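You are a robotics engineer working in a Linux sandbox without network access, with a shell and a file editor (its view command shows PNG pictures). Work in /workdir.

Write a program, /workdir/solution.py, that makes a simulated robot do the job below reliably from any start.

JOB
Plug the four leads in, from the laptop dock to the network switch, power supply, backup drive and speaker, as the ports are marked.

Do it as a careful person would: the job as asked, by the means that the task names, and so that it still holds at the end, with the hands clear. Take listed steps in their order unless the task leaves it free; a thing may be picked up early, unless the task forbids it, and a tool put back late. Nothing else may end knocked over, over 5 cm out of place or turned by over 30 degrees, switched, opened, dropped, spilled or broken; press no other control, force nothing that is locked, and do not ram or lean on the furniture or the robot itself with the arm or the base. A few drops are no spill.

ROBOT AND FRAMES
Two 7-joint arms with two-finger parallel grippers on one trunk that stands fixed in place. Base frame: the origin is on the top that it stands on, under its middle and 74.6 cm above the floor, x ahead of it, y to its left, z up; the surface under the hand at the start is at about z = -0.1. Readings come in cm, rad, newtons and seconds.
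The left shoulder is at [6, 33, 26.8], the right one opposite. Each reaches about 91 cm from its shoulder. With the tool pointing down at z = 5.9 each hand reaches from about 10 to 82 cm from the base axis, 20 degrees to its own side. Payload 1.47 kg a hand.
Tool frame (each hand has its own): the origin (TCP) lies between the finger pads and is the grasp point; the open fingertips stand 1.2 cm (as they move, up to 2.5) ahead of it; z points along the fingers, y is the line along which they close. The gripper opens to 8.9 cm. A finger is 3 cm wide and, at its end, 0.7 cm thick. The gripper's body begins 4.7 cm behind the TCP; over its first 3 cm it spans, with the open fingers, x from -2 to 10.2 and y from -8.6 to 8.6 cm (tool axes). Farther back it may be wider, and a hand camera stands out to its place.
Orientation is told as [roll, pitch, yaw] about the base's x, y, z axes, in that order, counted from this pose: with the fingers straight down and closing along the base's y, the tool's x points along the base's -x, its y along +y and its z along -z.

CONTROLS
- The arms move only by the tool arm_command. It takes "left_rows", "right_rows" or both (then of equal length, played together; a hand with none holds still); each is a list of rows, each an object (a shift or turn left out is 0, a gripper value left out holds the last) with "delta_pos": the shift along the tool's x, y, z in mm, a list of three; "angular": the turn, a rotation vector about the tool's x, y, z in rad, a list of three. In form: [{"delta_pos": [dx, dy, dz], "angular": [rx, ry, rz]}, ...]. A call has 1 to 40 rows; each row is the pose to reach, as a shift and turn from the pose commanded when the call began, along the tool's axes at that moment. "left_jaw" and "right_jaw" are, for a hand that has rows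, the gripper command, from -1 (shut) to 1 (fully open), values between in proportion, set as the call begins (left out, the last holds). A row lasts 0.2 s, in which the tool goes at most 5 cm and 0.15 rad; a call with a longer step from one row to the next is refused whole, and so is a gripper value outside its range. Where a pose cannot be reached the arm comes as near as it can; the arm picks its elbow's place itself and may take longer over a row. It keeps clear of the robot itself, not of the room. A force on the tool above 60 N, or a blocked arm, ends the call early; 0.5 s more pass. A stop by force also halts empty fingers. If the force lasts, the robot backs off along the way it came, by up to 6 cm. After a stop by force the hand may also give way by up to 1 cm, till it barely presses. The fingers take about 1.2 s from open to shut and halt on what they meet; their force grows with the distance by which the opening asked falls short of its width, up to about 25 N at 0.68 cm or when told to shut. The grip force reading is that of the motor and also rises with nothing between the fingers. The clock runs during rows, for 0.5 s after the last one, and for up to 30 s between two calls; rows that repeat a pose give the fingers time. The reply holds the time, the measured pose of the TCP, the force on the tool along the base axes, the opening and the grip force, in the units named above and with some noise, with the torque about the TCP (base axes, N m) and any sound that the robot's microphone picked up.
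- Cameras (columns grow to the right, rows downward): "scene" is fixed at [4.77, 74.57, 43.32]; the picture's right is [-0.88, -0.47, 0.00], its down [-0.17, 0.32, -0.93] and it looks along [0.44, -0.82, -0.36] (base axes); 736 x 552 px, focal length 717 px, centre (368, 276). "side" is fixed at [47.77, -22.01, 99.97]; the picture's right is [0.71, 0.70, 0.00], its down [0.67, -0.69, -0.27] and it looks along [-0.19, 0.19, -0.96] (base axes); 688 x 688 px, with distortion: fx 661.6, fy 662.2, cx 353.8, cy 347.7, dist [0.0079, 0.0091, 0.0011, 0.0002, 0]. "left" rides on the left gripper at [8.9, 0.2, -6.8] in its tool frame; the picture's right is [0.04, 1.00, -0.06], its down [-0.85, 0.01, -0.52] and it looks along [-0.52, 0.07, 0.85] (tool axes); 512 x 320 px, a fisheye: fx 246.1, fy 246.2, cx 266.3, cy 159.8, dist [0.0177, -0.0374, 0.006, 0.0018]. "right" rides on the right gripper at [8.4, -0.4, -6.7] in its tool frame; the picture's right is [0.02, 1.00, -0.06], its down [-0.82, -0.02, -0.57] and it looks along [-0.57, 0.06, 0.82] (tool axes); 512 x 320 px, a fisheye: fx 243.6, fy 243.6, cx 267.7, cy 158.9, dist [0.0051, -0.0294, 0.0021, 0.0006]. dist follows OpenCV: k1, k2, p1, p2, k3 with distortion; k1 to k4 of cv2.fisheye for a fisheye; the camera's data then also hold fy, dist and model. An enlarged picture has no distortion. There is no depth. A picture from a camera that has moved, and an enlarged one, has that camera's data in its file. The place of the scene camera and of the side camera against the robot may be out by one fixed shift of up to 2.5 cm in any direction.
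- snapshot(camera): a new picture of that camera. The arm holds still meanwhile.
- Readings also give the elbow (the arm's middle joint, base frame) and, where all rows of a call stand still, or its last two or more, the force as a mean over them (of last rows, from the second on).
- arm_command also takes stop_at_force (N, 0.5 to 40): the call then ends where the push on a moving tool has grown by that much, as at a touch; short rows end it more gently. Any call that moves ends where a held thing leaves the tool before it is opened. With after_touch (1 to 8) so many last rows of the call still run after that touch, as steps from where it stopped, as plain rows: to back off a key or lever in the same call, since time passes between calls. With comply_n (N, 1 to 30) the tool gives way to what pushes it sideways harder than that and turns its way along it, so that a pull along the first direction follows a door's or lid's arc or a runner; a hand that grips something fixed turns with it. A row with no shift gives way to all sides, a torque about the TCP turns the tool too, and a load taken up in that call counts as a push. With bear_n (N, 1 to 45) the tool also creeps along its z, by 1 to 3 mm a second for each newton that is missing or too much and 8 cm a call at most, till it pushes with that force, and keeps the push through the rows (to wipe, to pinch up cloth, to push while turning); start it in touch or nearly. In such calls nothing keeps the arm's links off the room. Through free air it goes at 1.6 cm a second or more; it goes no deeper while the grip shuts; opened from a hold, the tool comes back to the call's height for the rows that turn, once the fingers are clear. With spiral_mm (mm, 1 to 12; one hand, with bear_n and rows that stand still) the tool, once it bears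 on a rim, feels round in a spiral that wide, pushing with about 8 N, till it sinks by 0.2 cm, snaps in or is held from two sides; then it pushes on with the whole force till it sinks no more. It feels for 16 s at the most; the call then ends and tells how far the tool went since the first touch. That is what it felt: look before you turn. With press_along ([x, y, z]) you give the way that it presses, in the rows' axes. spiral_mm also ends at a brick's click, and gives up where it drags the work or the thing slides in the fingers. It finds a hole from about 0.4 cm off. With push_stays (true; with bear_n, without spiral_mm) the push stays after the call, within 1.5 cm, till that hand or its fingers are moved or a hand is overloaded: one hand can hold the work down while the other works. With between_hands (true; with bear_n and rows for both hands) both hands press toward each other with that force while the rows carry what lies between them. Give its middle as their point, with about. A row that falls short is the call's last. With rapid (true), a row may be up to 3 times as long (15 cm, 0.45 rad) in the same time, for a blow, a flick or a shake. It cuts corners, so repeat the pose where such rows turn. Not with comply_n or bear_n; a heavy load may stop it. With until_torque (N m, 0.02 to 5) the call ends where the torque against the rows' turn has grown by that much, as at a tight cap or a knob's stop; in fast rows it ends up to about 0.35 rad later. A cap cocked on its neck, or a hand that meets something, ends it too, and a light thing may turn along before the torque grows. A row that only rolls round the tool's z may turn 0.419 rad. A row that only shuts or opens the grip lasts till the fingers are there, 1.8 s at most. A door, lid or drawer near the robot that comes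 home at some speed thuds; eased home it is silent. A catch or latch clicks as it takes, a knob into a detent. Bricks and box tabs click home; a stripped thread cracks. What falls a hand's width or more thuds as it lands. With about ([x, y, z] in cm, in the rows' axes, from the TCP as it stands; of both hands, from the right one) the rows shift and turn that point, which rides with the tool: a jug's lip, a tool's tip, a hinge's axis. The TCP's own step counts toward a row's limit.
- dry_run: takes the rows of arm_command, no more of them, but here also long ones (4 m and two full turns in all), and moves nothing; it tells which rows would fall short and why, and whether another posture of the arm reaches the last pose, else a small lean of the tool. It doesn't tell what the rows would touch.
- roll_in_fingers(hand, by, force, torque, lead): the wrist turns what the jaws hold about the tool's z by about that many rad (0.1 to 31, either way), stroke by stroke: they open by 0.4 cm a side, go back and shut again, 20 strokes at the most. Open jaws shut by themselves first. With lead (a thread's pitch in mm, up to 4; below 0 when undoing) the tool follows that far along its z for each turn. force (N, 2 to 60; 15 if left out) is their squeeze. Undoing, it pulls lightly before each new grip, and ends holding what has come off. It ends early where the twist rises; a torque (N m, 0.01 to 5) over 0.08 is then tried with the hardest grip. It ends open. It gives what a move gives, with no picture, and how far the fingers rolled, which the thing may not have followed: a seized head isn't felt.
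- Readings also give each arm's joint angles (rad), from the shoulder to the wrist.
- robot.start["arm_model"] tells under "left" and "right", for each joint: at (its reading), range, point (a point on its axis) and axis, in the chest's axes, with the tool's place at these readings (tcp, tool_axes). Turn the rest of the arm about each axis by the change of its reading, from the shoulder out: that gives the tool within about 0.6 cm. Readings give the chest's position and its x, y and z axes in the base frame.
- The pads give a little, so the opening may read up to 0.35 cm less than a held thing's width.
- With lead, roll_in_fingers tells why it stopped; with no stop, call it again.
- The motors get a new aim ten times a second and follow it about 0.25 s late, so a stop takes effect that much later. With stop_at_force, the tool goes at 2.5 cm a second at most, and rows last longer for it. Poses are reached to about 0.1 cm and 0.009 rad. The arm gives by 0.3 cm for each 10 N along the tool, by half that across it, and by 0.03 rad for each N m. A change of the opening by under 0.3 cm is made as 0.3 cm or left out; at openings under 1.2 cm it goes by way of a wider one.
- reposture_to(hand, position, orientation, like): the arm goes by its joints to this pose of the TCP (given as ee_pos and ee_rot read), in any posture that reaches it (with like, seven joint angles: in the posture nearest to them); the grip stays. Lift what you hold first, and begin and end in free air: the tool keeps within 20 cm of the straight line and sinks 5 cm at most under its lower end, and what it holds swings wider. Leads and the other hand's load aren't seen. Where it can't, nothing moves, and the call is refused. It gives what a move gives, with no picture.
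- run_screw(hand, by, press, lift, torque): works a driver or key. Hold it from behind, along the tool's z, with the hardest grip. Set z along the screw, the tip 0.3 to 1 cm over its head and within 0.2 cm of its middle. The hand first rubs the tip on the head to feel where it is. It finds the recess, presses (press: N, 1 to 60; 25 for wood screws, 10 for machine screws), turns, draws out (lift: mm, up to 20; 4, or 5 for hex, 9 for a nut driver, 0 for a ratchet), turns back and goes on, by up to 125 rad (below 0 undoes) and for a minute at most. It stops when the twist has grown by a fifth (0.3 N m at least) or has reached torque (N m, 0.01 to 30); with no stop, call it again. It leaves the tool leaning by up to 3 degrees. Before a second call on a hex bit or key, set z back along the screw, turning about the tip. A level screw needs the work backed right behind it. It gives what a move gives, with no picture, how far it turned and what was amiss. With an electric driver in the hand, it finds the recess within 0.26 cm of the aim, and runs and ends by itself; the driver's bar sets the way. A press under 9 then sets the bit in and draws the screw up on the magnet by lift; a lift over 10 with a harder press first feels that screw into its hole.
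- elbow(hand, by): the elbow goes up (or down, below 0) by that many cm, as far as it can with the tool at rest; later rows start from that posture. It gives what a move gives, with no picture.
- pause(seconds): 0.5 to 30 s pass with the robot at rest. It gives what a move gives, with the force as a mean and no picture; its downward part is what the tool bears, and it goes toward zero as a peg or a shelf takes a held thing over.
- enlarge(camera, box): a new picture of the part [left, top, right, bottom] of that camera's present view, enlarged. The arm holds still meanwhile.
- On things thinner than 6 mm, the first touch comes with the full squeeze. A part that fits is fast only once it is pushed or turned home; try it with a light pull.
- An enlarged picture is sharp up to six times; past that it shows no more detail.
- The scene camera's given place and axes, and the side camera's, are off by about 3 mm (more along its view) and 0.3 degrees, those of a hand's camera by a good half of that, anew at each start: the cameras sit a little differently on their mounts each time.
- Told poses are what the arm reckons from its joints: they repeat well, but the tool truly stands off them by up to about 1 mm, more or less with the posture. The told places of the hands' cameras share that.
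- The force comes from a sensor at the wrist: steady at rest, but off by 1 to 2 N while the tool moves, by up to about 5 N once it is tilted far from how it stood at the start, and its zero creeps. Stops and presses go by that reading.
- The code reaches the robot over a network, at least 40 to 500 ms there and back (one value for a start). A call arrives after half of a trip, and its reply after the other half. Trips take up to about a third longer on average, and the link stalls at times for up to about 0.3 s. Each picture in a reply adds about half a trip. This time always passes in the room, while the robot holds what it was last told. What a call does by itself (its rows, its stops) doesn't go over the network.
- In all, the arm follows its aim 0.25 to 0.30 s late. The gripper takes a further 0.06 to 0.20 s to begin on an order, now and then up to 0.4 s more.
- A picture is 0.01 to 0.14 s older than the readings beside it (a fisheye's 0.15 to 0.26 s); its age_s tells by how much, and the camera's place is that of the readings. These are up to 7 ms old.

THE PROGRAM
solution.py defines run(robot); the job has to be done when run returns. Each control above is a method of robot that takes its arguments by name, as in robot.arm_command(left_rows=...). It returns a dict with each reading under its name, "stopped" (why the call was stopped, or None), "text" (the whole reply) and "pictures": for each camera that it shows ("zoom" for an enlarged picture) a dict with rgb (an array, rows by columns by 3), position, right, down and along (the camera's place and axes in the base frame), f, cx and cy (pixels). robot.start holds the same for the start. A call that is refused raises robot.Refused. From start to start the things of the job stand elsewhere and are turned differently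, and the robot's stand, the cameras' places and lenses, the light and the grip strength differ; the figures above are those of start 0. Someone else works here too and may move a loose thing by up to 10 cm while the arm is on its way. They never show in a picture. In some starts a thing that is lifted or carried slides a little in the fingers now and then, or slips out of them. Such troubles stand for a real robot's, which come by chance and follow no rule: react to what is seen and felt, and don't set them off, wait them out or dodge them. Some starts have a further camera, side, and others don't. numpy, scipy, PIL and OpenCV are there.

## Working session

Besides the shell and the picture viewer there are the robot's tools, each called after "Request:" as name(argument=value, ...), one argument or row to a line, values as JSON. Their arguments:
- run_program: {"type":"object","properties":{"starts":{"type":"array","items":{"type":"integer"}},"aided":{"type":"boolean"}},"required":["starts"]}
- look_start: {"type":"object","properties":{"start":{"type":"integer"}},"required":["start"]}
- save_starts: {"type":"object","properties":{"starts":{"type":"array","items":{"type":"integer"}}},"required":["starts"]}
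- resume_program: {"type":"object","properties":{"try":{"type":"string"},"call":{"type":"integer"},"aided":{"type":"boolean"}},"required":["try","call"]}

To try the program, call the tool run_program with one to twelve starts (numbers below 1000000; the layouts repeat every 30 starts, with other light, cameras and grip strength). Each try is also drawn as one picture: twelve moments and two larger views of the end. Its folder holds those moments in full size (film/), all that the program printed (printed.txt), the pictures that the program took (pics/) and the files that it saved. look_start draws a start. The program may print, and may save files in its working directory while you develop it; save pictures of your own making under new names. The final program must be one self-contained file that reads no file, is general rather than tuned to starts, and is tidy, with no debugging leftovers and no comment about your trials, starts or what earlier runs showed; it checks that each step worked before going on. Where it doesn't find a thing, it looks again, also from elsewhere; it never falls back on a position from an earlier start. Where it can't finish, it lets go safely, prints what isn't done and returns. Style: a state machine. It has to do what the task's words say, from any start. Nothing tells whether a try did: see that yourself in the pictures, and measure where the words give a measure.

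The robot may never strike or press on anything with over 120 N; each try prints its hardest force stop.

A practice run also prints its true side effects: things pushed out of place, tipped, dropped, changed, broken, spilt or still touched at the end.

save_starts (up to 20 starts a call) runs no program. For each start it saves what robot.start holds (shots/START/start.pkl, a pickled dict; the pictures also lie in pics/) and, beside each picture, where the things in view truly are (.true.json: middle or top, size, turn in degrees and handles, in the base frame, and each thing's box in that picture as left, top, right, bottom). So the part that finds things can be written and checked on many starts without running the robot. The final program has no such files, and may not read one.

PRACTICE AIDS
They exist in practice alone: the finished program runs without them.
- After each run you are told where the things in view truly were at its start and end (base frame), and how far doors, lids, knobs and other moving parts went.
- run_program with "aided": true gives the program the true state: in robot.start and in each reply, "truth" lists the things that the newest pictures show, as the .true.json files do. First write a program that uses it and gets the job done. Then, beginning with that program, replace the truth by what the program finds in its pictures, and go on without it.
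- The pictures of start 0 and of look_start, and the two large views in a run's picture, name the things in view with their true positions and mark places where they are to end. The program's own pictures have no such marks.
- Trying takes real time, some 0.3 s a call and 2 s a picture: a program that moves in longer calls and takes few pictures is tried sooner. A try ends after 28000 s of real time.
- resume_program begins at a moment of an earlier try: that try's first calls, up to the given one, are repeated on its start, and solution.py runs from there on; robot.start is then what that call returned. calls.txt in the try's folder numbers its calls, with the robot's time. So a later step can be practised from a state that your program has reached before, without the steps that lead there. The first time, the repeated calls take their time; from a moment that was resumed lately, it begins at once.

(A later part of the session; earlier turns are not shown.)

```bash
cd /workdir && cat parts/p4_hand.py parts/p5_desk.py
```

```text
# ------------------------------------------------------------------ the hands

# Straight edges of a fully open finger, in the tool frame.
FINGER_EDGES = np.array([
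    [(1.1, 4.45, 1.09), (-1.0, 4.45, 1.09)],        # the pad's end
    [(-1.43, 4.45, 0.6), (-1.43, 4.45, -1.1)],        # the pad's front
    [(1.55, 5.21, 0.85), (1.55, 5.21, -0.45)],        # the back of the plate behind it
    [(1.45, 4.85, 1.17), (1.45, 5.15, 1.17)],         # that plate's end
])


def camera_error(views, pose):
    """How far a hand's camera sits off its told place, from its views of the two fingers."""
    offsets = np.arange(-0.66, 0.67, 0.02)
    errors = np.stack(np.meshgrid(offsets, offsets, offsets), -1).reshape(-1, 3)
    across = np.arange(-1.0, 1.0, 0.01)
    score = -0.5 * (errors ** 2).sum(1)
    for view, side in zip(views, (-1, 1)):
        for first, last in from_tool(pose, FINGER_EDGES * [1, side, 1]):
            normal = unit(np.cross(first - view.eye, last - view.eye))
            strip = view.sample(np.sqrt(view.rgb), np.linspace(first, last, 40) + across[:, None, None] * normal)
            step = np.linalg.norm(np.gradient(blur(strip, 1.6), axis=0), axis=2)
            score += np.interp(errors @ -(normal @ tool_axes(pose)), across, (step / (step + 0.3)).mean(1))
    return errors[score.argmax()]


class Setback(Exception):
    """A step did not work out."""


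# Resting poses with their joint angles.  Unfolded, an arm reaches farther.  With its wrist folded over,
# the last joint is in mid-range while the hand faces ahead.  Both elbows stand to the left, away from the wall.
UNFOLDED = {"left": (make_pose([29, 34, 32], 1.0), [0.54, -0.95, -0.34, 2.45, -0.28, 1.61, -1.82]),
            "right": (make_pose([28, -24, 32], -1.0), [-0.5, -1.03, 0.5, 2.42, 0.42, 1.68, -2.32])}
FOLDED = {"left": (make_pose([29, 39, 28], 0.0), [1.12, -0.65, -0.85, 2.24, 2.66, -1.39, 0.47]),
          "right": (make_pose([25, -23, 28], 0.0), [-0.92, -0.77, 0.78, 2.32, -2.63, -1.44, -0.37])}
# Halfway between the two the hand points into the free middle, so that the elbow need not swing back.
HALF_FOLDED = {
    "left": (np.array([37.0, 10.5, 57.0, 1.6, 0.63, -2.36]), [0.97, -0.96, -0.04, 2.5, 1.57, -0.14, -0.67]),
    "right": (np.array([41.4, 0.5, 53.3, 1.44, -1.39, -1.27]), [-0.18, -0.87, 0.73, 2.33, -1.08, 0.15, -1.34])}
ARM_GIVE = 0.015        # for each newton
STILL_ROWS = [{"delta_pos": [0, 0, 0]}] * 7
SHOULDERS = {"left": np.array([6.0, 33.0, 26.8]), "right": np.array([6.0, -33.0, 26.8])}


def cramp(pose):
    """By how much the wrist comes nearer to a shoulder than is comfortable."""
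    wrist = from_tool(pose, [0, 0, -24.7])
    return max(0.0, *(23 - level_distance(wrist, shoulder) for shoulder in SHOULDERS.values()))


def stretch(hand, pose):
    """By how much a folded wrist is farther out than it can hold the tool upright."""
    wrist = from_tool(pose, [0, 0, -24.7]) - SHOULDERS[hand.name]
    return np.hypot(max(level_distance(wrist, UP) - 33, 0), wrist[2] - 5) - 26


class Hand:
    """One arm with its gripper and camera."""

    def __init__(self, robot, name):
        self.robot, self.name = robot, name
        self.heard = set()
        self.note(robot.start)
        self.posture, self.rest = None, self.pose
        self.lens = View(robot.start["pictures"][name])
        self.eye = to_tool(self.pose, self.lens.eye)
        self.eye_axes = self.lens.axes @ tool_axes(self.pose)
        self.eye_error = np.zeros(3)

    def note(self, reply):
        self.pose = np.array([*reply[self.name + "_ee_pos"], *reply[self.name + "_ee_rot"]], float)
        self.elbow, self.joints = reply[self.name + "_elbow"], reply[self.name + "_joint angles"]
        self.stopped = reply.get("stopped")
        self.opening, self.force = reply[self.name + "_opening"], np.array(reply[self.name + "_wrist_force"])
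        sounds = " ".join(line for line in reply["text"].splitlines() if line.startswith("heard"))
        self.heard |= {sound for sound in ("snap", "pop") if sound in sounds}
        return reply

    def is_at(self, pose):
        return np.linalg.norm((pose - self.pose) * [1, 1, 1, 10, 10, 10]) < 0.9

    def rows(self, poses):
        return {self.name + "_rows": [
            {"delta_pos": (10 * to_tool(self.pose, pose[:3])).tolist(),
             "angular": Rotation.from_matrix(tool_axes(self.pose).T @ tool_axes(pose)).as_rotvec().tolist()}
            for pose in poses]}

    def command(self, poses, opening=None, **options):
        if opening is not None:
            options[self.name + "_jaw"] = 2 * opening / FULL_OPENING - 1
        return self.note(self.robot.arm_command(**self.rows(poses), **options))

    def reaches(self, *poses):
        """Whether it can come down to each of these poses in turn."""
        way = [pose for low in poses for pose in (shifted(low, 6 * UP), low)]
        return "fall short" not in self.robot.dry_run(**self.rows(way))["text"]

    def move(self, *poses, step=4.0, opening=None, guard=None):
        """Go through the poses; False if a push of guard newtons or the arm's reach ends it early."""
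        path = [self.pose]
        for pose in poses:
            change = pose - path[-1]
            count = np.ceil(max(np.linalg.norm(change[:3]) / step, np.linalg.norm(change[3:]) / 0.12))
            path += [*np.linspace(path[-1], pose, int(count) + 1)[1:], pose]
        options = {"stop_at_force": guard} if guard else {}
        for first in range(1, len(path), 40):
            part = path[first:first + 40]
            self.command(part, opening, **options)
            if self.stopped or not self.is_at(part[-1]):
                return False
        self.mind_elbow()
        return True

    def bear(self, force, point, rows, **options):
        return self.note(self.robot.arm_command(
            **{self.name + "_rows": rows}, bear_n=round(np.linalg.norm(force), 1), about=point.tolist(),
            press_along=(unit(force) @ tool_axes(self.pose)).tolist(), **options))

    def ease_in(self, force, point):
        """Push with this force at a point of the tool, and let that point find its own way."""
        self.bear(force, point, STILL_ROWS, comply_n=2)

    def feel_for_hole(self, force, point):
        """Feel round with this point of the tool; True if it ends in a hole."""
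        reply = self.bear(force, point, STILL_ROWS, comply_n=30, spiral_mm=4)
        return "it sank and bears again" in reply["text"]

    def press(self, force, point, rock=0.0):
        """Push firmly at a point of the tool, taking out the sideways strain of the last push.

        To rock, the wrist leans back about that point by this angle, then a little ahead, and returns.
        """
        sideways = self.force - unit(force) * (self.force @ unit(force))
        relief = (10 * ARM_GIVE * sideways @ tool_axes(self.pose)).tolist()
        leans = np.interp(range(1, 15), [0, 5, 11, 13], [0, rock, -0.03, 0]).tolist() if rock else [0] * 7
        self.bear(force, point, [{"delta_pos": relief, "angular": [0, -lean, 0]} for lean in leans], comply_n=30)

    def mind_elbow(self):
        """Keep the wrist folded, for once it straightens out the elbow swings over to the wall."""
        shoulder = SHOULDERS[self.name]
        to_left = np.cross(unit(self.pose[:3] - shoulder), self.elbow - shoulder)[2]
        if self.posture is FOLDED and self.joints[5] > -0.5 and to_left > 1.5:
            self.note(self.robot.elbow(hand=self.name, by=-3))

    def shift(self, by, **options):
        return self.move(shifted(self.pose, by), **options)

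    def set_opening(self, opening):
        self.command([self.pose] * 3, opening)

    def take_posture(self, posture):
        """Go to rest in this posture, by the joints if the arm is not there already."""
        self.rest, goal = posture[self.name]
        if posture is self.posture and self.is_at(self.rest):
            return
        self.posture = None
        for stage in (HALF_FOLDED, posture) if abs(goal[4] - self.joints[4]) > 2 else (posture,):
            if not self.move_joints(*stage[self.name]):
                raise Setback(f"the {self.name} arm did not get into its posture")
        self.posture = posture

    def move_joints(self, pose, joints):
        for _ in range(6):
            with suppress(self.robot.Refused):      # the arm does not find its way at every attempt
                self.note(self.robot.reposture_to(hand=self.name, position=pose[:3].tolist(),
                                                  orientation=pose[3:].tolist(), like=joints))
                return not self.stopped
        return False

    def look(self, point, radius):
        """An enlarged view of what lies within the radius of the point."""
        local = self.eye_axes @ (to_tool(self.pose, point) - self.eye)
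        middle = self.lens.centre + self.lens.focal * np.arccos(unit(local)[2]) * unit(local[:2] + 1e-9)
        half = min(round(self.lens.focal * np.arctan(radius / np.linalg.norm(local))), 125)
        col, row = np.clip(middle, half, np.array(self.lens.grey.shape[::-1]) - half).astype(int).tolist()
        reply = self.robot.enlarge(camera=self.name, box=[col - half, row - half, col + half, row + half])
        return View(reply["pictures"]["zoom"], tool_axes(self.pose) @ self.eye_error)

    def calibrate(self):
        self.set_opening(FULL_OPENING)
        views = [self.look(from_tool(self.pose, [0.3, 4.6 * side, 0.8]), 2.3) for side in (-1, 1)]
        self.eye_error = self.eye_error + camera_error(views, self.pose)

    def solids(self):
        """The corners of the gripper's parts that stand in its camera's view."""
        return [from_tool(self.pose, box_points(np.array(low) - 0.1, np.array(high) + 0.1, 1e3))
                for low, high in hand_boxes(self.opening) if high[2] > -4.0]
# ------------------------------------------------------------------- the desk

@dataclass(frozen=True)
class Grip:
    """A way for the fingers to stand astride a plug's body or boot."""
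    gap: float              # from its front to theirs
    lean: float
    depth: float = 0.0      # by which they reach below it
    rock: float = 0.15      # the angle by which the plug may be rocked in its port
    is_firm: bool = True

    def pose(self, plug, roll=0.0):
        from_heel = [self.gap + 2 * FINGER_HALF * np.cos(self.lean), 0, plug.lead.body[2] / 2 + self.depth]
        front = HEEL + to_tool(make_pose(np.zeros(3), 0, self.lean), from_heel)
        return pose_putting(front, plug.front, plug.yaw, self.lean, roll)

    def width(self, lead):
        return lead.body[1] if self.gap < lead.body[0] else BOOT_WIDTH


# For a plug on the desk, and for one that sits in its port.  The later ones suit taller devices.
GRIPS = Grip(0.5, 0.0), Grip(1.3, 0.0), Grip(2.95, 0.07, is_firm=False)
SECOND_GRIPS = Grip(3.0, 0.13, 0.6, rock=0.06), Grip(2.8, 0.25, 1.0, rock=0.05)
# For a plug that is only to be laid elsewhere.
MOVING_GRIPS = *GRIPS[:2], Grip(0.3, 0.12), Grip(-1.4, 0.0)


@dataclass
class Hold:
    """A way to pinch a loose plug, or its cord at some length from it, in order to lay it elsewhere."""
    plug: Plug
    pose: np.ndarray
    length: float = 0.0

    @property
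    def width(self):
        return 2 * CORD_RADIUS if self.length else self.plug.lead.body[1]

    def laying(self, place):
        """The last two poses of the way to a place.  A cord is laid backward, so that the plug trails straight."""
        if self.length:
            is_reversed = ahead(self.pose[5]) @ (self.plug.middle - self.pose[:3]) < 0
            yaw = np.clip(place.yaw + is_reversed * np.copysign(np.pi, self.pose[5]), -2.0, 2.0)
            last = make_pose(np.append(place.along(-self.length)[:2], self.pose[2]), yaw)
        else:
            last = pose_putting(to_tool(self.pose, self.plug.middle), place.middle, place.yaw, -self.pose[4])
        return shifted(last, 3.5 * UP + min(self.length, 3.5) * ahead(place.yaw)), shifted(last, 0.3 * UP)


def plug_points(plug):
    half = np.array(plug.lead.body) / 2
    return plug.middle + box_points(-half, half + [plug.lead.tip, 0, 0], 1.0) @ level_axes(plug.yaw)


def plug_at(port, gap=0.0):
    """A plug on a port's axis, its body this far from the device."""
    return Plug(port.lead, port.mouth - ahead(port.yaw) * (gap + port.lead.body[0] / 2), port.yaw, 1.0)


def plug_ending(lead, end, earlier):
    """A supposed plug at the end of a cord that comes from an earlier point."""
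    yaw = bearing(end - earlier)
    return Plug(lead, end + ahead(yaw) * (lead.body[0] / 2 + BOOT) + UP * lead.body[2] / 2, yaw, 0.0)


class Desk:
    """The row of devices with its ports, and the room that it leaves for the hands."""

    def __init__(self, pairs):
        """Pairs: the two ports of each lead.  The dock's are those that stand closest together.

        The long leads come first, for they have the slack to give way to the short ones.
        """
        on_dock = min(product(*pairs), key=lambda ports: np.std([port.mouth[1] for port in ports]))
        pairs = sorted(pairs, key=lambda pair: level_distance(pair[0].mouth, pair[1].mouth) < DOCK_SIZE[1])
        self.ports = [port for pair in pairs for port in sorted(pair, key=lambda p: p not in on_dock)]
        for port in self.ports:
            port.device = DOCK if port in on_dock else port.lead.device
        x, y, z = np.array([port.mouth for port in self.ports]).T
        self.yaw = -np.arctan(np.polyfit(y, x, 1)[0])
        for port in self.ports:
            port.yaw = self.yaw
        self.origin = np.mean([port.mouth for port in on_dock], 0)
        self.touches = []
        self.set_height(np.median(z) - PORT_HEIGHT)
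        sideways = [self.local(port.mouth)[1] for port in self.ports]
        self.span = min(sideways), max(sideways)

    def under(self, point):
        return np.append(point[:2], self.height)

    def local(self, points):
        """Behind the devices' faces, to the left of the dock's middle and over the desk."""
        return (points - self.origin) @ level_axes(self.yaw).T

    def before(self, point, distance):
        return self.under(point) - ahead(self.yaw) * distance

    def behind_dock(self, point):
        return self.local(point)[0] - DOCK_SIZE[0]

    def ends(self, lead):
        return [port for port in self.ports if port.lead is lead]

    def is_desk(self, points):
        behind, sideways, _ = np.moveaxis(self.local(points), -1, 0)
        return (behind < 19) & (points[..., 0] > 0) & (sideways > self.span[0] - 24) & (sideways < self.span[1] + 16)

    def devices(self):
        others = [Block(self.under(port.mouth), self.yaw, port.lead.device_size)
                  for port in self.ports if port.device != DOCK]
        return [Block(self.origin, self.yaw, DOCK_SIZE), *others]

    def blocks(self, but=None):
        """What stands on the desk: devices, the robot and the plugs in their ports (but this one)."""
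        blocks = self.devices() + [Block(self.under([-10, 0]), 0.0, (18, 16, 10))]
        blocks += [Block(self.under(shoulder - [8.3, 0, 0]), 0.0, (16.6, 16.6, 1.2)) for shoulder in SHOULDERS.values()]
        for port in self.ports:
            if port.plugged and port is not but:
                length, width, height = port.lead.body
                blocks.append(Block(plug_at(port).tail - UP * height / 2, self.yaw, (length + BOOT, width, height)))
        return blocks

    def clearance(self, pose, points, but=None):
        """Between these points of the tool and whatever stands in the way of them from above."""
        points = from_tool(pose, points)
        behind, sideways, _ = self.local(points).T
        gaps = [19 - behind.max(), sideways.min() - self.span[0] + 24]
        for block in self.blocks(but):
            if level_distance(block.foot, pose) < 36:
                gaps.append(block.distance(np.maximum(points, [-np.inf, -np.inf, block.foot[2] + 0.3])).min())
        return min(gaps)

    def route(self, start, goal, points, lowest=7.0):
        """Up, across and down to the goal, no higher than these points of the tool need."""
        margin = min(1.2, *(self.clearance(end, points) - 0.1 for end in (start, goal)))
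        for height in self.height + np.arange(lowest, 23.0):
            first, second = (shifted(end, UP * max(height - end[2], 0)) for end in (start, goal))
            count = 2 + int(level_distance(start, goal) / 1.5 + np.linalg.norm(goal[3:] - start[3:]) / 0.2)
            if all(self.clearance(pose, points) > margin for pose in np.linspace(first, second, count)):
                return first, second, goal
        raise Setback("no clear way")

    def grip_for(self, port, grips, room):
        """The first of these grips that leaves so much room between the hand and the port's device."""
        return max(grips, key=lambda grip: min(self.clearance(grip.pose(plug_at(port)), hand_points(1.5), port), room))

    def room_over(self, pose, least):
        """The lowest pose over this one in which the hand has room to open."""
        poses = [shifted(pose, UP * rise) for rise in range(least, 24)]
        return next((pose for pose in poses if self.clearance(pose, opening_hand()) > 0.6), poses[-1])

    def seated_pose(self, port, grip):
        """The hand with a plug home in the port; a round plug is rolled as far as the arm needs."""
        rolls = np.linspace(0, 0.7, 8) if port.lead.is_round else [0.0]
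        return min((grip.pose(plug_at(port), roll) for roll in rolls), key=cramp)

    def felt(self, height):
        """Go by the height at which the fingers have touched the desk."""
        self.touches.append(height)
        self.set_height(np.percentile(self.touches, 30))

    def set_height(self, height):
        self.height = self.origin[2] = height
        for port in self.ports:
            port.mouth[2] = height + PORT_HEIGHT

    def viewpoint(self, hand, point, yaw, slant, distance, lean):
        """A pose whose camera looks down at the point, slanting ahead, from as near as there is room."""
        sight = ahead(yaw) * np.sin(slant) - UP * np.cos(slant)
        for further in range(20):
            pose = pose_putting(hand.eye, point - sight * (distance + further), yaw, lean)
            if self.clearance(pose, opening_hand()) > 1.2:
                return pose
        raise Setback("no room to look")

    def chart(self, hand, point, radius, port=None):
        """Map the desk round a point, or the level of the plug in a port."""
        hiding = hand.solids() + [block.corners(0.05) for block in self.blocks(but=port)]
        level = port.mouth[2] - 0.55 if port else self.height
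        return DeskMap(hand.look(point, radius), level, hiding, self.is_desk, 0.1 if radius > 9 else 0.04)
```

```bash
cd /workdir && cat parts/p1_geometry.py parts/p2_ports.py
```

```text
"""Plug the four leads in between the laptop dock and the devices beside it.

The hand cameras read the labels over the ports and find the plugs.  Each plug
is pinched by its body, felt into its port, pushed until it snaps in and then
looked at.  Lengths are in cm, angles in rad and forces in N, in the base frame.
"""
from contextlib import suppress
from dataclasses import dataclass
from enum import Enum, auto
from functools import lru_cache
from itertools import permutations, product

import cv2
import numpy as np
from scipy import ndimage
from scipy.optimize import least_squares, minimize
from scipy.spatial.transform import Rotation

# ------------------------------------------------------------------ geometry

UP = np.array([0.0, 0.0, 1.0])
FINGERS_DOWN = np.diag([-1.0, 1.0, -1.0])
CORNERS = np.array([(x, y, z) for x in (-1, 1) for y in (-1, 1) for z in (-1, 1)], float)


def ahead(yaw):
    return np.array([np.cos(yaw), np.sin(yaw), 0.0])


def leftward(yaw):
    return ahead(yaw + np.pi / 2)


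def bearing(vector):
    return np.arctan2(vector[1], vector[0])


def level_axes(yaw):
    """Rows: ahead, left and up of something that faces this way."""
    return np.array([ahead(yaw), leftward(yaw), UP])


def wrap(angle):
    return (angle + np.pi) % (2 * np.pi) - np.pi


def unit(vector):
    return vector / np.linalg.norm(vector)


def level_distance(a, b):
    return np.linalg.norm(np.asarray(a)[..., :2] - np.asarray(b)[..., :2], axis=-1)


def make_pose(position, yaw, lean=0.0, roll=0.0):
    """The position and orientation of a tool that faces yaw, its wrist leant back and rolled to the left."""
    return np.append(position, Rotation.from_euler("yxz", [-lean, -roll, yaw]).as_euler("xyz"))


def shifted(pose, shift):
    return pose + np.append(shift, [0, 0, 0])


def tool_axes(pose):
    """Columns: the tool's x, y and z."""
    return Rotation.from_euler("xyz", pose[3:]).as_matrix() @ FINGERS_DOWN


def from_tool(pose, points):
    return pose[:3] + np.asarray(points) @ tool_axes(pose).T


def to_tool(pose, points):
    return (points - pose[:3]) @ tool_axes(pose)


def pose_putting(tool_point, place, *angles):
    """The pose that brings this point of the tool to that place."""
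    return make_pose(place - from_tool(make_pose(np.zeros(3), *angles), tool_point), *angles)


def blur(image, sigma):
    return cv2.GaussianBlur(image, (0, 0), sigma) if sigma > 0.3 else image


def box_points(low, high, spacing):
    """A lattice of points on the faces of a box."""
    ticks = [np.linspace(a, b, int(np.ceil((b - a) / spacing)) + 1) for a, b in zip(low, high)]
    points = np.stack(np.meshgrid(*ticks), -1).reshape(-1, 3)
    return points[((points == low) | (points == high)).any(1)]


class View:
    """An enlarged, undistorted picture with its camera."""

    def __init__(self, picture, correction=0.0):
        self.rgb = np.asarray(picture["rgb"], np.float32)
        self.grey = self.rgb.mean(2)
        self.eye = np.asarray(picture["position"], float) + correction
        self.axes = np.array([picture[k] for k in ("right", "down", "along")], float)
        self.focal = picture["f"]
        self.centre = np.array([picture["cx"], picture["cy"]])

    def project(self, points):
        local = (points - self.eye) @ self.axes.T
        return local[..., :2] / np.maximum(local[..., 2:], 0.1) * self.focal + self.centre

    def shows(self, points, margin=0):
        pixels = self.project(points)
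        return ((pixels >= margin) & (pixels < np.array(self.grey.shape[::-1]) - 1 - margin)).all(-1)

    def at_height(self, pixels, z):
        flat = (np.asarray(pixels, float) - self.centre) / self.focal
        rays = flat @ self.axes[:2] + self.axes[2]
        return self.eye + rays * (z - self.eye[2]) / np.minimum(rays[..., 2:], -0.2)

    def smoothed(self, image, point, cell):
        """The image, blurred for sampling on a grid of this cell size near the point."""
        return blur(image, 0.4 * cell * self.focal / np.linalg.norm(point - self.eye))

    def sample(self, image, points):
        pixels = self.project(points).astype(np.float32)
        return cv2.remap(image, pixels, None, cv2.INTER_LINEAR, borderMode=cv2.BORDER_REPLICATE)


# ---------------------------------------------------------------- the things

@dataclass(frozen=True)
class Lead:
    """A kind of lead, with its plugs, its ports and the device at its far end."""
    name: str
    device: str
    device_size: tuple      # depth, width, height
    label: str
    letter_height: float
    hole: tuple             # width, height
    body: tuple             # the plug's length, width, height
    tip: float              # length of the part that enters the port
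    is_round: bool
    hue: tuple              # weights of log red, green, blue that set it off from the desk

    @property
    def is_black(self):
        return max(self.hue) < 0


LEADS = (
    Lead("network", "network switch", (6.6, 9.4, 5.5), "NET", 0.778, (1.29, 0.92),
         (2.8, 1.5, 1.3), 1.3, False, (0.7, 0.3, -1.0)),
    Lead("power", "power supply", (11.0, 7.8, 5.5), "POWER", 0.599, (0.67, 0.67),
         (3.0, 1.2, 1.2), 0.9, True, (-0.34, -0.33, -0.33)),
    Lead("drive", "backup drive", (12.5, 6.2, 10.0), "DRIVE", 0.748, (1.32, 0.57),
         (3.0, 1.7, 1.0), 0.9, False, (-0.8, -0.2, 1.0)),
    Lead("sound", "speaker", (8.5, 8.8, 15.1), "SOUND", 0.630, (0.47, 0.47),
         (2.8, 1.2, 1.2), 1.4, True, (-0.6, 1.0, -0.4)),
)
HUES = np.float32([lead.hue for lead in LEADS if not lead.is_black]).T
DOCK = "laptop dock"
DOCK_SIZE = (7.5, 19.4, 6.1)
PORT_HEIGHT = 3.0           # over the desk
LABEL_RISE = 1.72           # from a port's middle to its label's
RIM = 0.06
BOOT, BOOT_WIDTH = 0.9, 0.6   # the sleeve between a plug and its cord
CORD_RADIUS = 0.2


@dataclass
class Block:
    """An upright box, given by the middle of its lower front edge."""
    foot: np.ndarray
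    yaw: float
    size: tuple

    def corners(self, margin=0.0):
        depth, width, height = self.size
        low, high = np.array([0, -width / 2, 0]), np.array([depth, width / 2, height])
        return self.foot + box_points(low - margin, high + margin, 1e3) @ level_axes(self.yaw)

    def distance(self, points):
        """From its faces; below zero inside."""
        half = np.array(self.size) / 2
        beyond = abs((points - self.foot) @ level_axes(self.yaw).T - half * [1, 0, 1]) - half
        return np.linalg.norm(np.maximum(beyond, 0), axis=-1) + np.minimum(beyond.max(-1), 0)


FULL_OPENING = 8.9
FINGER_HALF = 1.55          # half a finger's width
FINGER_THICK = 0.75
FINGER_END = 2.48           # ahead of the TCP, when nearly shut
FINGERTIPS = np.array([0, 0, FINGER_END])
HEEL = np.array([FINGER_HALF, 0, FINGER_END])       # their lowest corner when the wrist leans back


def hand_boxes(opening):
    """The gripper as boxes (low, high) in its tool frame."""
    inner = opening / 2
    back = 1.3 * (opening / FULL_OPENING) ** 2
    one_side = [
        ((-FINGER_HALF, inner, -1.6 - back), (FINGER_HALF, inner + FINGER_THICK, FINGER_END - back)),
        ((-0.9, inner, -1.6 - back), (0.9, inner + 1.25, 1.9 - back)),
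        ((-1.4, inner, -2.6 - back), (1.4, inner + 1.8, -1.2 - back)),
        ((-1.4, 0.5, -4.7), (1.4, inner + 3.2, -2.6 - back)),
        ((-0.8, 4.0, -7.7), (0.8, min(inner + 5.4, 8.6), -4.0)),
    ]
    other_side = [((a[0], -b[1], a[2]), (b[0], -a[1], b[2])) for a, b in one_side]
    return one_side + other_side + [
        ((-2.25, -5.1, -7.7), (2.3, 5.1, -4.7)),         # body
        ((-3.2, -5.1, -12.0), (3.2, 5.1, -7.7)),
        ((-4.2, -5.3, -24.0), (4.2, 5.3, -12.0)),
        ((-5.35, -2.6, -12.2), (-3.0, 2.6, -7.7)),      # housing on its front
        ((7.6, -2.2, -10.2), (11.6, 2.2, -5.9)),        # camera
    ]


@lru_cache(maxsize=None)
def hand_points(opening):
    return np.vstack([box_points(np.array(low), np.array(high), 0.8 if high[2] > -4.5 else 1.6)
                      for low, high in hand_boxes(opening)])


def opening_hand():
    return np.vstack([hand_points(opening) for opening in (2.0, FULL_OPENING)])
# ------------------------------------------------------------ reading ports

def arc(x, y, rx, ry, first, last):
    angles = np.radians(np.linspace(first, last, 14))
    return list(zip(x + rx * np.cos(angles), y + ry * np.sin(angles)))


# Bold sans-serif capitals as an advance and strokes, in letter heights.
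STEM = [(0.2, 0), (0.2, 1)]
BOWL = [(0.2, 0.92)] + arc(0.56, 0.68, 0.26, 0.24, 90, -90) + [(0.2, 0.44)]
LETTERS = {
    "D": (1.05, [STEM, [(0.2, 0.92)] + arc(0.48, 0.5, 0.4, 0.42, 90, -90) + [(0.2, 0.08)]]),
    "E": (0.97, [STEM] + [[(0.2, y), (0.8, y)] for y in (0.08, 0.5, 0.92)]),
    "I": (0.40, [STEM]),
    "N": (1.05, [[(0.19, 0), (0.19, 1), (0.86, 0), (0.86, 1)]]),
    "O": (1.13, [arc(0.565, 0.5, 0.4, 0.43, 0, 360)]),
    "P": (0.97, [STEM, BOWL]),
    "R": (1.05, [STEM, [(1.06 * x, y) for x, y in BOWL], [(0.62, 0.44), (0.9, 0)]]),
    "S": (0.97, [arc(0.48, 0.72, 0.31, 0.21, 20, 270) + arc(0.48, 0.29, 0.34, 0.22, 90, -165)]),
    "T": (0.89, [[(0.44, 0), (0.44, 1)], [(0.09, 0.92), (0.8, 0.92)]]),
    "U": (1.05, [[(0.19, 1)] + arc(0.52, 0.39, 0.33, 0.32, 180, 360) + [(0.85, 1)]]),
    "V": (0.97, [[(0.12, 1), (0.485, 0), (0.85, 1)]]),
    "W": (1.37, [[(0.1, 1), (0.37, 0), (0.685, 1), (1.0, 0), (1.27, 1)]]),
}
FACE_WIDE, FACE_TOP, FACE_BOTTOM = 1.9, 2.35, -0.8


@lru_cache(maxsize=None)
def port_pattern(lead, cell):
    """A grid (right, up) over a port's face, and its label, rim and hole drawn on it."""
    right = np.arange(-FACE_WIDE, FACE_WIDE + cell / 2, cell)
    up = np.arange(FACE_TOP, FACE_BOTTOM, -cell)
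    fine = 0.01
    x, y = np.meshgrid(np.arange(-FACE_WIDE, FACE_WIDE + cell, fine), np.arange(FACE_TOP, FACE_BOTTOM, -fine))
    text = np.zeros(x.shape, np.uint8)
    size = lead.letter_height
    pen = -sum(LETTERS[letter][0] for letter in lead.label) / 2
    for letter in lead.label:
        advance, strokes = LETTERS[letter]
        for stroke in strokes:
            line = (np.array(stroke) + [pen, -0.5]) * [size, -size] + [FACE_WIDE, FACE_TOP - LABEL_RISE]
            cv2.polylines(text, [np.int32(np.round(line / fine))], False, 1, round(0.18 * size / fine))
        pen += advance
    text[abs(y - LABEL_RISE) > size / 2] = 0
    if lead.is_round:
        outside = np.hypot(x, y) - lead.hole[0] / 2
    else:
        outside = np.maximum(abs(x) - lead.hole[0] / 2, abs(y) - lead.hole[1] / 2)
    every = round(cell / fine)
    layers = [blur(np.float32(layer), 0.6 * every)[::every, ::every][:len(up), :len(right)]
              for layer in (text, (outside > 0) & (outside < RIM), outside <= 0)]
    return right, up, layers


def face_grid(middle, yaw, right, up):
    return middle - right[None, :, None] * leftward(yaw) + up[:, None, None] * UP


@dataclass(eq=False)
class Port:
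    lead: Lead
    mouth: np.ndarray
    yaw: float              # the way in
    match: float
    device: str = ""
    plugged: bool = False
    tries: int = 0
    moves: int = 0          # how often its plug was laid elsewhere
    push: float = np.inf    # at which its plug snapped in


def without_cords(view):
    """The view's brightness, with the coloured cords painted out, for one may hang before a label."""
    tints = np.log(blur(view.rgb, 2.0) + 12) @ HUES
    around = cv2.resize(ndimage.median_filter(tints[::10, ::10], (11, 11, 1)), tints.shape[1::-1])
    cords = tints > np.maximum(around, 0.15) + 0.55
    return cv2.inpaint(np.sqrt(view.grey), cv2.dilate(np.uint8(cords.any(2)), np.ones((7, 7))), 2, cv2.INPAINT_NS)


def fit_port(view, brightness, port):
    """Move a port until its label and rim agree best with the view."""
    cell = 0.05
    right, up, layers = port_pattern(port.lead, cell)
    image = view.smoothed(brightness, port.mouth, cell)

    def detail(layer):
        return (blur(layer, 0.8) - blur(layer, 0.22 / cell)).ravel()

    basis = np.array([detail(layer) for layer in layers]).T
    inverse = np.linalg.pinv(basis)

    def seen_and_drawn(pose):
        seen = detail(view.sample(image, face_grid(pose[:3], pose[3], right, up)))
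        seen /= np.linalg.norm(seen) + 1e-6
        return seen, basis @ (inverse @ seen)

    def misfit(pose):
        return np.subtract(*seen_and_drawn(pose))

    def slopes(pose):
        steps = np.eye(4) * cell / 3
        return np.array([misfit(pose + s) - misfit(pose - s) for s in steps]).T * 1.5 / cell

    best = least_squares(misfit, [*port.mouth, port.yaw], slopes, ftol=1e-4, max_nfev=25).x
    seen, drawn = seen_and_drawn(best)
    is_label = np.repeat(up > LABEL_RISE / 2, len(right))
    match = min(np.nan_to_num(np.corrcoef(seen[part], drawn[part])[0, 1]) for part in (is_label, ~is_label))
    return Port(port.lead, best[:3], best[3], float(match))


def find_ports(view):
    """The labelled ports that a slanting view of the devices shows."""
    cell = 0.06
    middle = view.at_height(np.array(view.grey.shape[::-1]) / 2, PORT_HEIGHT)
    brightness = without_cords(view)
    image = view.smoothed(brightness, middle, cell)
    right, up = np.arange(-18, 18, cell), np.arange(2.6, -2.6, -cell)
    guesses = []
    for yaw in np.arange(-0.42, 0.43, 0.14):
        sight = (middle - view.eye) * [1, 1, 0]
        sight /= max(sight @ ahead(yaw), 0.3 * np.linalg.norm(sight))
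        for distance in 11 * 1.11 ** np.arange(13):
            origin = view.eye * [1, 1, 0] + sight * distance + UP * (PORT_HEIGHT + LABEL_RISE)
            grid = face_grid(origin, yaw, right, up)
            strip = view.sample(image, grid)
            for lead in LEADS:
                _, rows, layers = port_pattern(lead, cell)
                score = abs(cv2.matchTemplate(strip, layers[0][rows > 1.1], cv2.TM_CCOEFF_NORMED))
                for _ in range(2):
                    _, best, _, (col, row) = cv2.minMaxLoc(score)
                    mouth = grid[row, col] - leftward(yaw) * FACE_WIDE - UP * FACE_TOP
                    if best > 0.5 and view.shows(mouth):
                        guesses.append(Port(lead, mouth, yaw, best))
                    score[:, max(col - 50, 0):col + 50] = 0
    ports, tried = [], []
    for guess in sorted(guesses, key=lambda p: -p.match):
        rivals = ports + [p for p in tried if p.lead is guess.lead]
        apart = 2.0 * view.focal / np.linalg.norm(guess.mouth - view.eye)
        if any(np.linalg.norm(view.project(p.mouth) - view.project(guess.mouth)) < apart for p in rivals):
            continue
        tried.append(guess)
        port = fit_port(view, brightness, guess)
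        if port.match > 0.7 and abs(port.mouth[2] - PORT_HEIGHT) < 2.0 and abs(port.yaw) < 0.7:
            ports.append(port)
        if len(tried) - len(ports) > 5:
            break
    return ports
```

```bash
cd /workdir && cat parts/p3_plugs.py; cat dev/spy.py; cat build.sh; cat dev/odd.sh
```

```text
# ------------------------------------------------------------ finding plugs

LIKELY, SURE = 0.55, 0.74     # a plug's match
CORD_STEP = 0.5
CORD_BENDS = np.array([-1.3, -0.95, -0.6, -0.3, -0.15, 0, 0.15, 0.3, 0.6, 0.95, 1.3])      # where it leaves a plug


@dataclass
class Plug:
    lead: Lead
    middle: np.ndarray      # of its body
    yaw: float              # the way its tip points
    match: float

    def along(self, distance):
        return self.middle + ahead(self.yaw) * distance

    @property
    def front(self):
        return self.along(self.lead.body[0] / 2)

    @property
    def tail(self):
        return self.along(-self.lead.body[0] / 2 - BOOT)


def squash(rise):
    return rise / np.hypot(rise, 0.22)


def crisp_edges(image, faint):
    """Two layers that tell the direction of the image's sharp edges, whichever side is the brighter."""
    detail = np.atleast_3d(blur(image, 0.6) - blur(image, 1.5))
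    doubled = ((np.gradient(detail, axis=0) + 1j * np.gradient(detail, axis=1)) ** 2).mean(2)
    doubled /= abs(doubled) + faint ** 2
    return np.float32(np.dstack([doubled.real, doubled.imag]))


def ring(x, radius):
    angles = np.linspace(0, 2 * np.pi, 16, endpoint=False)
    return np.stack([np.full(16, x), radius * np.cos(angles), radius * np.sin(angles)], 1)


def edge_points(outline, spacing):
    """Points round a convex outline that runs anticlockwise, with their outward normals."""
    sides = np.roll(outline, -1, 0) - outline
    lengths = np.linalg.norm(sides, axis=1) + 1e-9
    ends = np.cumsum(lengths)
    walked = np.arange(spacing / 2, ends[-1], spacing)
    side = np.searchsorted(ends, walked)
    heading = sides[side] / lengths[side, None]
    return outline[side] + heading * (walked - ends[side] + lengths[side])[:, None], heading[:, ::-1] * [1, -1]


def plug_outline(lead, yaw, sight):
    """A plug's edge as cast along the line of sight onto its level.

    Gives points, their outward normals, and weights that average them into
    the body's two flanks, its front and the boot.
    """
    half = np.array(lead.body) / 2
    if lead.is_round:
        body = np.vstack([ring(-half[0], half[1]), ring(half[0], half[1])])
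    else:
        body = CORNERS * (half - [0, 0, 0.08])
    boot = np.vstack([ring(-half[0], 0.36), ring(-half[0] - BOOT, 0.25)])
    cast = level_axes(yaw) @ np.vstack([np.eye(2), -sight[:2] / sight[2]])
    (body, body_normals), (boot, boot_normals) = (
        edge_points(cv2.convexHull(np.float32(solid @ cast))[:, 0], 0.15) for solid in (body, boot))
    points, normals = np.vstack([body, boot]), np.vstack([body_normals, boot_normals])
    on_body = np.arange(len(points)) < len(body)
    off_body = ((points[:, None] - body) * body_normals).sum(-1).max(1) > 0.08
    forward, left = level_axes(yaw)[:2, :2] @ normals.T
    parts = np.array([on_body & (left > 0.7), on_body & (left < -0.7),
                      on_body & (forward > 0.7), off_body & (abs(left) > 0.8)])
    return points, normals, (parts / np.maximum(parts.sum(1, keepdims=True), 1)).T


class DeskMap:
    """A view laid flat just over the desk, with what has each lead's colour."""

    def __init__(self, view, desk, hiding, is_desk, cell):
        self.view, self.desk, self.cell = view, desk, cell
        self.level = desk + 0.55
        rows, cols = view.grey.shape
        corners = view.at_height([[0, 0], [cols, 0], [0, rows], [cols, rows]], self.level)[:, :2]
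        self.origin = np.maximum(corners.min(0), view.eye[:2] - 45)
        end = np.minimum(corners.max(0), view.eye[:2] + 45)
        x, y = np.meshgrid(*(np.arange(a, b, cell) for a, b in zip(self.origin, end)), indexing="ij")
        grid = np.stack([x, y, np.full_like(x, self.level)], -1)

        hidden = np.zeros(view.grey.shape, np.uint8)
        for solid in hiding:
            if ((solid - view.eye) @ view.axes[2]).min() > 1:
                cv2.fillConvexPoly(hidden, cv2.convexHull(np.int32(view.project(solid))), 255)
        self.seen = view.shows(grid) & is_desk(grid) & (view.sample(hidden, grid) == 0)

        colours = view.sample(blur(view.rgb, 0.7), grid)
        logs = np.log(colours + 12)
        logs -= self.bare_desk(logs)
        glare = np.clip(colours.min(2) / 85, 1, 2.4)        # by which white light pales a colour
        self.tint = {lead: logs @ np.float32(lead.hue) * (1 if lead.is_black else glare) for lead in LEADS}
        colourful = np.max([self.tint[lead] for lead in LEADS if not lead.is_black], 0)
        self.mask = {}
        for lead, tint in self.tint.items():
            if lead.is_black:
                tint -= np.maximum(colourful - 0.15, 0)
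                shade = cv2.morphologyEx(np.where(self.seen, tint, 9), cv2.MORPH_OPEN, self.disc(1.0))
                found = (tint - shade > 0.25) & (tint > 0.25) & (colourful < 0.3)
            else:
                found = (tint >= colourful) & (tint > 0.28)
            self.mask[lead] = cv2.morphologyEx(np.uint8(found & self.seen), cv2.MORPH_OPEN, self.disc(0.11))
        coloured = np.max([self.mask[lead] for lead in LEADS if not lead.is_black], 0)
        self.unshaded = 1 - cv2.dilate(coloured, self.disc(0.5))        # clear of the coloured leads' shadows

    def disc(self, radius):
        return cv2.getStructuringElement(cv2.MORPH_ELLIPSE, (2 * round(radius / self.cell) + 1,) * 2)

    def bare_desk(self, logs):
        """The desk's own shade, as it would be without the leads."""
        every = round(0.4 / self.cell)
        coarse, seen = logs[::every, ::every], self.seen[::every, ::every]
        usual = np.median(coarse[seen], 0) if seen.any() else 0
        bare = seen & (((coarse - usual) @ HUES).max(2) < 0.4)
        nearest = ndimage.distance_transform_edt(~bare, return_distances=False, return_indices=True)
        coarse = ndimage.median_filter(coarse[tuple(nearest)], (15, 15, 1))
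        return cv2.resize(blur(coarse, 1.0), logs.shape[1::-1])

    def read(self, layer, points):
        where = np.moveaxis((points[..., :2] - self.origin) / self.cell, -1, 0)
        return ndimage.map_coordinates(layer, where, output=np.float32, order=1)

    def agreement(self, lead, middles, yaw, reach):
        """Up to 1 for each middle: how well a plug and the start of its cord fit there."""
        def tint(offsets):
            return self.read(self.tint[lead], middles[:, None] + offsets)

        sight = np.append(middles.mean(0), self.level) - self.view.eye
        points, normals, parts = plug_outline(lead, yaw, sight)
        rise = tint(points - normals * reach) - tint(points + normals * reach)
        if lead.is_black and reach < 0.1:       # only crispness tells its edge from a shadow's
            slope = (tint(points - normals * 2.5 * reach) - tint(points + normals * 2.5 * reach)) / 2.5
            rise = 2.5 * abs(rise - slope) + 0.3 * rise
        edges = (squash(rise) * self.read(self.seen, middles[:, None] + points - normals * reach)) @ parts

        ways = np.stack([np.cos(yaw + CORD_BENDS), np.sin(yaw + CORD_BENDS)], 1)[:, None]
        cords = -ahead(yaw)[:2] * (lead.body[0] / 2 + BOOT) - ways * [[0.4], [0.8], [1.2]]
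        ridges = self.ridge(lead, middles[:, None, None] + cords, ways).mean(2)
        ridge = (ridges * np.where(abs(CORD_BENDS) < 0.5, 1, 0.7)).max(1)
        signs = np.column_stack([edges, ridge])
        return 0.8 * signs.mean(1) + 0.2 * signs.min(1)

    def ridge(self, lead, points, ways):
        """Up to 1 where the lead's cord runs through the points along these ways."""
        aside = ways[..., ::-1] * [-0.45, 0.45]
        on, left, right = (self.read(self.tint[lead], points + aside * side) for side in (0, 1, -1))
        return squash(on - np.maximum(left, right)) * self.read(self.seen, points)

    def fit_plug(self, lead, near):
        def best_of(middle, yaws, span, reach):
            shifts = np.stack(np.meshgrid(*[np.arange(-span, span + 0.01, reach)] * 2), -1).reshape(-1, 2)
            scores = np.array([self.agreement(lead, middle + shifts, yaw, reach) for yaw in yaws])
            turned, shifted = np.unravel_index(scores.argmax(), scores.shape)
            return np.append(middle + shifts[shifted], yaws[turned]), scores.max()

        pose, match = best_of(near, np.arange(-np.pi, np.pi, np.pi / 16), 1.0, 0.2)
        if match > 0.25:
            reach = 1.4 * self.cell
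            pose, _ = best_of(pose[:2], pose[2] + np.linspace(-0.24, 0.24, 9), 0.45, reach)
            best = minimize(lambda p: -self.agreement(lead, p[None, :2], p[2], reach)[0], pose,
                            method="Nelder-Mead", options={"xatol": 0.004, "fatol": 0.002, "maxfev": 80,
                                                           "initial_simplex": pose + np.eye(4, 3) * 0.05})
            pose, match = best.x, -best.fun
        return Plug(lead, np.append(pose[:2], self.desk + lead.body[2] / 2), wrap(pose[2]), match)

    def plugs(self, lead):
        """The plugs of this lead that lie in view, the surest first."""
        solid = cv2.morphologyEx(self.mask[lead], cv2.MORPH_CLOSE, self.disc(0.3))
        bulk = blur(np.float32(solid), 0.55 / self.cell)
        found = []
        for _ in range(7):
            _, most, _, (col, row) = cv2.minMaxLoc(bulk)
            if most < 0.5:
                break
            cv2.circle(bulk, (col, row), round(1.4 / self.cell), 0, -1)
            found.append(self.fit_plug(lead, self.origin + np.array([row, col]) * self.cell))
        if lead.is_black:
            coloured = [plug for other in LEADS if not other.is_black for plug in self.plugs(other)]
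            found = [plug for plug in found if all(level_distance(plug.middle, c.middle) > 1.25 for c in coloured)]
        return distinct([plug for plug in found if plug.match > LIKELY])

    def cord(self, plug):
        """Points half a centimetre apart along the cord, from this plug as far as it can be followed."""
        bends = np.linspace(-0.3, 0.3, 7)
        start = self.view.at_height(self.view.project(plug.tail), self.level)
        paths, headings, scores = start[None, None, :2], np.array([plug.yaw + np.pi]), np.zeros(1)
        best, best_score = paths[0], 0.0
        while scores[0] > best_score - 3.5 and paths.shape[1] < 130:
            headings = (headings[:, None] + bends).ravel()
            ways = np.stack([np.cos(headings), np.sin(headings)], 1)
            paths = np.repeat(paths, len(bends), axis=0)
            ends = paths[:, -1] + CORD_STEP * ways
            ridge = self.ridge(plug.lead, ends, ways).clip(0)
            if plug.lead.is_black:
                ridge *= self.read(self.unshaded, ends)
            scores = (scores[:, None] - 3 * bends ** 2).ravel() + ridge - 0.35
            order = np.argsort(-scores)
            cells = np.round(np.column_stack([ends / 0.15, headings / 0.15]))[order]
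            kept = order[np.sort(np.unique(cells, axis=0, return_index=True)[1])[:60]]
            paths, headings, scores = np.hstack([paths, ends[:, None]])[kept], headings[kept], scores[kept]
            if scores[0] > best_score:
                best, best_score = paths[0], scores[0]
        return np.column_stack([best, np.full(len(best), self.desk)])

    def standoff(self, home):
        """How far a plug's shoulders stand behind those of this one; None if there are none."""
        (length, width, _), step = home.lead.body, 0.04
        out, aside = np.meshgrid(np.arange(-1.4, 3.0, step), np.arange(-1.7, 1.7, step), indexing="ij")
        grid = home.along(-length / 2) + np.stack([-out, aside], -1) @ level_axes(home.yaw)[:2]
        half_width = np.interp(out, [-0.02, 0.02, BOOT - 0.02, BOOT + 0.02], [width / 2, 0.37, 0.28, CORD_RADIUS])
        drawn = crisp_edges(np.clip((half_width - abs(aside)) / step + 0.5, 0, 1), 0.3)[10:-42, 10:-10]
        seen = crisp_edges(np.log(self.view.sample(self.view.rgb, grid) + 12), 0.025)
        _, match, _, (_, row) = cv2.minMaxLoc(cv2.matchTemplate(seen, drawn, cv2.TM_CCOEFF_NORMED))
        return (row - 10) * step if match > 0.19 else None

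    def clutter(self, lead, middle, yaw, half_length, half_width, own=np.inf, dark=0.03):
        """The area that leads cover in a rectangle.

        This lead does not count within its own half-width of the middle line.
        What is dark may be a shadow and counts for less.
        """
        along, across = np.mgrid[-half_length:half_length:0.1, -half_width:half_width:0.1]
        points = middle + along[..., None] * ahead(yaw) + across[..., None] * leftward(yaw)
        covers = {other: self.read(self.mask[other], points) for other in LEADS}
        covers[lead] *= abs(across) > own
        dark = dark * self.read(self.unshaded, points)
        return 0.01 * sum((cover * (dark if other.is_black else 1)).sum() for other, cover in covers.items())


def distinct(plugs):
    """Of plugs that overlap, only the best."""
    def spine(plug):
        return np.linspace(plug.tail, plug.front, 8)

    kept = []
    for plug in sorted(plugs, key=lambda p: -p.match):
        if all(np.sort(level_distance(spine(plug)[:, None], spine(other)).min(1))[1] > 0.95 for other in kept):
            kept.append(plug)
    return kept


# ======== development wrapper ========
import pickle as _pk, time as _t, traceback as _tb
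np.set_printoptions(precision=2,suppress=True,linewidth=200)
_out=open('trace.txt','w'); _print=print; _msgs=[]
def print(*a,**k):
    _print(*a,**k,file=_out)
    if _tb.extract_stack()[-2].name in('run','report')[:1 if ONLY else 2]: _msgs.append(' '.join(map(str,a)))
class Spy:
    def __init__(s,r): s.r=r; s.start=r.start; s.Refused=r.Refused; s.n=0; s.log=[]; s.state=''; s.clock=0; s.truth=None; s.seq=''
    def __getattr__(s,name):
        def f(**k):
            s.n+=1; o=getattr(s.r,name)(**k); s.clock=o.get('clock',s.clock)
            if name=='enlarge':
                q=dict(o['pictures']['zoom']); h=[h for h in s.job.hands if h.name==k['camera']][0]
                s.truth=o.get('truth'); q.update(rgb=cv2.imencode('.jpg',q['rgb'],[1,97])[1],tag=s.state,cam=h.name,pose=h.pose,open=h.opening,err=h.eye_error,truth=s.truth,n=s.n); s.log.append(q)
            elif name=='dry_run':
                if 'short' in o['text']: print('   dry',o['text'][:170])
            else:
                h='left' if 'left_rows' in k or k.get('hand')=='left' else 'right'
                ex=[l.replace('hand out of reach, approached as far as the arm can','SHORT').replace(' (1 is at the shoulder)','')[:150] for l in o['text'].split('\n') if not l.startswith(('left_','right_','left joints','right joints','chest','clock','truth','hardest','stops so'))]
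                d=s.job.desk; p=np.array(o[h+'_ee_pos']); F=np.array(o[h+'_wrist_force'])
                if d and s.state in('carry','enter_port','push_home'):
                    p=level_axes(d.yaw)@(p-d.seated_pose(s.job.port,s.job.grip)[:3]); F=level_axes(d.yaw)@F
                print('   ',s.n,h[0],p,np.array(o[h+'_ee_rot']),F,o[h+'_opening'],*[a[0].replace('s','g')+str(b) for a,b in k.items() if a in('bear_n','stop_at_force','by','spiral_mm')],'ROCK'*('bear_n' in k and len(k[h+'_rows'])>7),'E%.0f J%.1f,%.1f'%(o[h+'_elbow'][1],o[h+'_joint angles'][3],o[h+'_joint angles'][5]),*ex)
            return o
        return f
def _wrap(cls,name,after):
    g=getattr(cls,name)
    def f(self,*a,**k):
        o=g(self,*a,**k); after(self,o,*a,**k); return o
    setattr(cls,name,f)
def _pl(p): return f'{p.lead.name[0]} {p.middle[:2]} {p.yaw:.2f} m{p.match:.2f}'
def run(robot):
    S=Spy(robot); job=S.job=Job(S); t0=_t.process_time()
    for st in State:
        if st.name!='DONE':
            def mk(n,g):
                def f():
                    S.state=n; p=job.port; S.seq+={'free_plug':'F','fetch_plug':'T','follow_cord':'C','regrip':'R','pick':'.'}.get(n,'')+(p.lead.name[0] if n=='enter_port' else '')
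                    if n=='find_plug' and (S.clock>LIMIT or S.n>1300): return State.WITHDRAW
                    print(f'== {n} call {S.n} t {S.clock:.0f} pic {len(S.log)}',*((p.lead.name,p.device) if p and n!='find_plug' else ()))
                    o=g()
                    if n=='get_ready': print('  cam',[h.eye_error for h in job.hands])
                    if n=='read_ports' and ONLY:
                        for k,q in enumerate(sorted(job.desk.ports,key=lambda p:LEADS.index(p.lead))): q.tries=0 if k in ONLY else 99
                        job.round=ROUNDS
                    if n=='read_ports': print('  desk',job.desk.height,job.desk.yaw,job.desk.origin,np.array([[*job.desk.local(p.mouth),p.match] for p in sorted(job.desk.ports,key=lambda p:LEADS.index(p.lead))]).T)
                    if n=='pick': print('  touch',np.array(job.desk.touches))
                    return o
                return f
            setattr(job,st.name.lower(),mk(st.name.lower(),getattr(job,st.name.lower())))
    def ch(self,o,hand,point,radius,port=None):
        S.log[-1]['chart']=dict(hiding=hand.solids()+[b.corners(.05) for b in self.blocks(but=port)],desk=o.desk,cell=o.cell,origin=self.origin,yaw=self.yaw,span=self.span,seat=port and (port.lead.name,port.mouth),lead=job.plug and job.plug.lead.name)
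        o.pic=len(S.log)-1
    _wrap(Desk,'chart',ch)
    _wrap(DeskMap,'plugs',lambda m,o,lead:_tb.extract_stack()[-3].name in('<listcomp>','plugs') or print('  pic',m.pic,*map(_pl,o),sep=' | '))
    _wrap(DeskMap,'standoff',lambda m,o,home:print('  seat',home.lead.name,o and round(o,2)))
    _wrap(DeskMap,'cord',lambda m,o,*a:S.log[m.pic].update(cord=o))
    _wrap(DeskMap,'clutter',lambda m,o,*a,**k:S.state=='sight_plug' and print('  clutter %.2f'%o))
    _wrap(Job,'free_place',lambda j,o,c,k,h:print('  hold len %.1f'%h.length,_pl(j.plug),'->',_pl(o)))
    g_=find_ports
    def fp(v):
        o=g_(v)
        if S.state=='gauge_port': print('  gauge',*[(p.lead.name,job.desk.local(p.mouth),round(p.match,2)) for p in o if p.lead is job.port.lead])
        return o
    globals()['find_ports']=fp
    try: job.run()
    finally:
        print('END t %.0f cpu %.0f'%(S.clock,_t.process_time()-t0))
        if job.desk: print('WANT',*['%.1f,%.1f'%tuple(plug_at(p).along((p.lead.tip-BOOT)/2)[:2]) for p in sorted(job.desk.ports,key=lambda p:LEADS.index(p.lead))],'z%.1f'%(job.desk.height+3))
        _print(S.seq); _print('; '.join(f'{m} x{_msgs.count(m)}' for m in dict.fromkeys(_msgs)).replace(' x1;',';')); _out.close()
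        _pk.dump(S.log,open('log.pkl','wb'))
#!/bin/bash
cd /workdir
python - "$@" <<'P'
import glob,sys
s='\n\n'.join(open(f).read().rstrip('\n')+'\n' for f in sorted(glob.glob('parts/p*.py')))
if len(sys.argv)>1: s+=open('dev/spy.py').read()+'\nONLY=None; LIMIT=1000\n'+'\n'.join(sys.argv[2:])
compile(s,'solution.py','exec'); open('solution.py','w').write(s); print(s.count('\n'),'lines')
P
python dev/lint.py
#!/bin/bash
cd /workdir
for p in "$@"; do for r in runs/${p}_*; do a=$(grep -o -E "the (left|right) [a-z ]+ leant on [a-z ]+, up to [0-9]+ N" $r/trace.txt | sort | uniq -c | tr '\n' ';'); b=$(grep -o -E "heard: [^;]{0,40}" $r/trace.txt | grep -v "snap$" | sort | uniq -c | tr '\n' ';'); s=$(grep -c snap $r/trace.txt); m=$(sed -n '13,$p' $r/trace.txt | grep -E " r \[" | grep -o -E " E-?[0-9]+" | tr -d ' E' | sort -n | head -1); [ -n "$a$b" -o "$s" != 8 -o "$m" -lt -36 ] && echo "$r snaps $s E$m $a $b"; done; done; true
```

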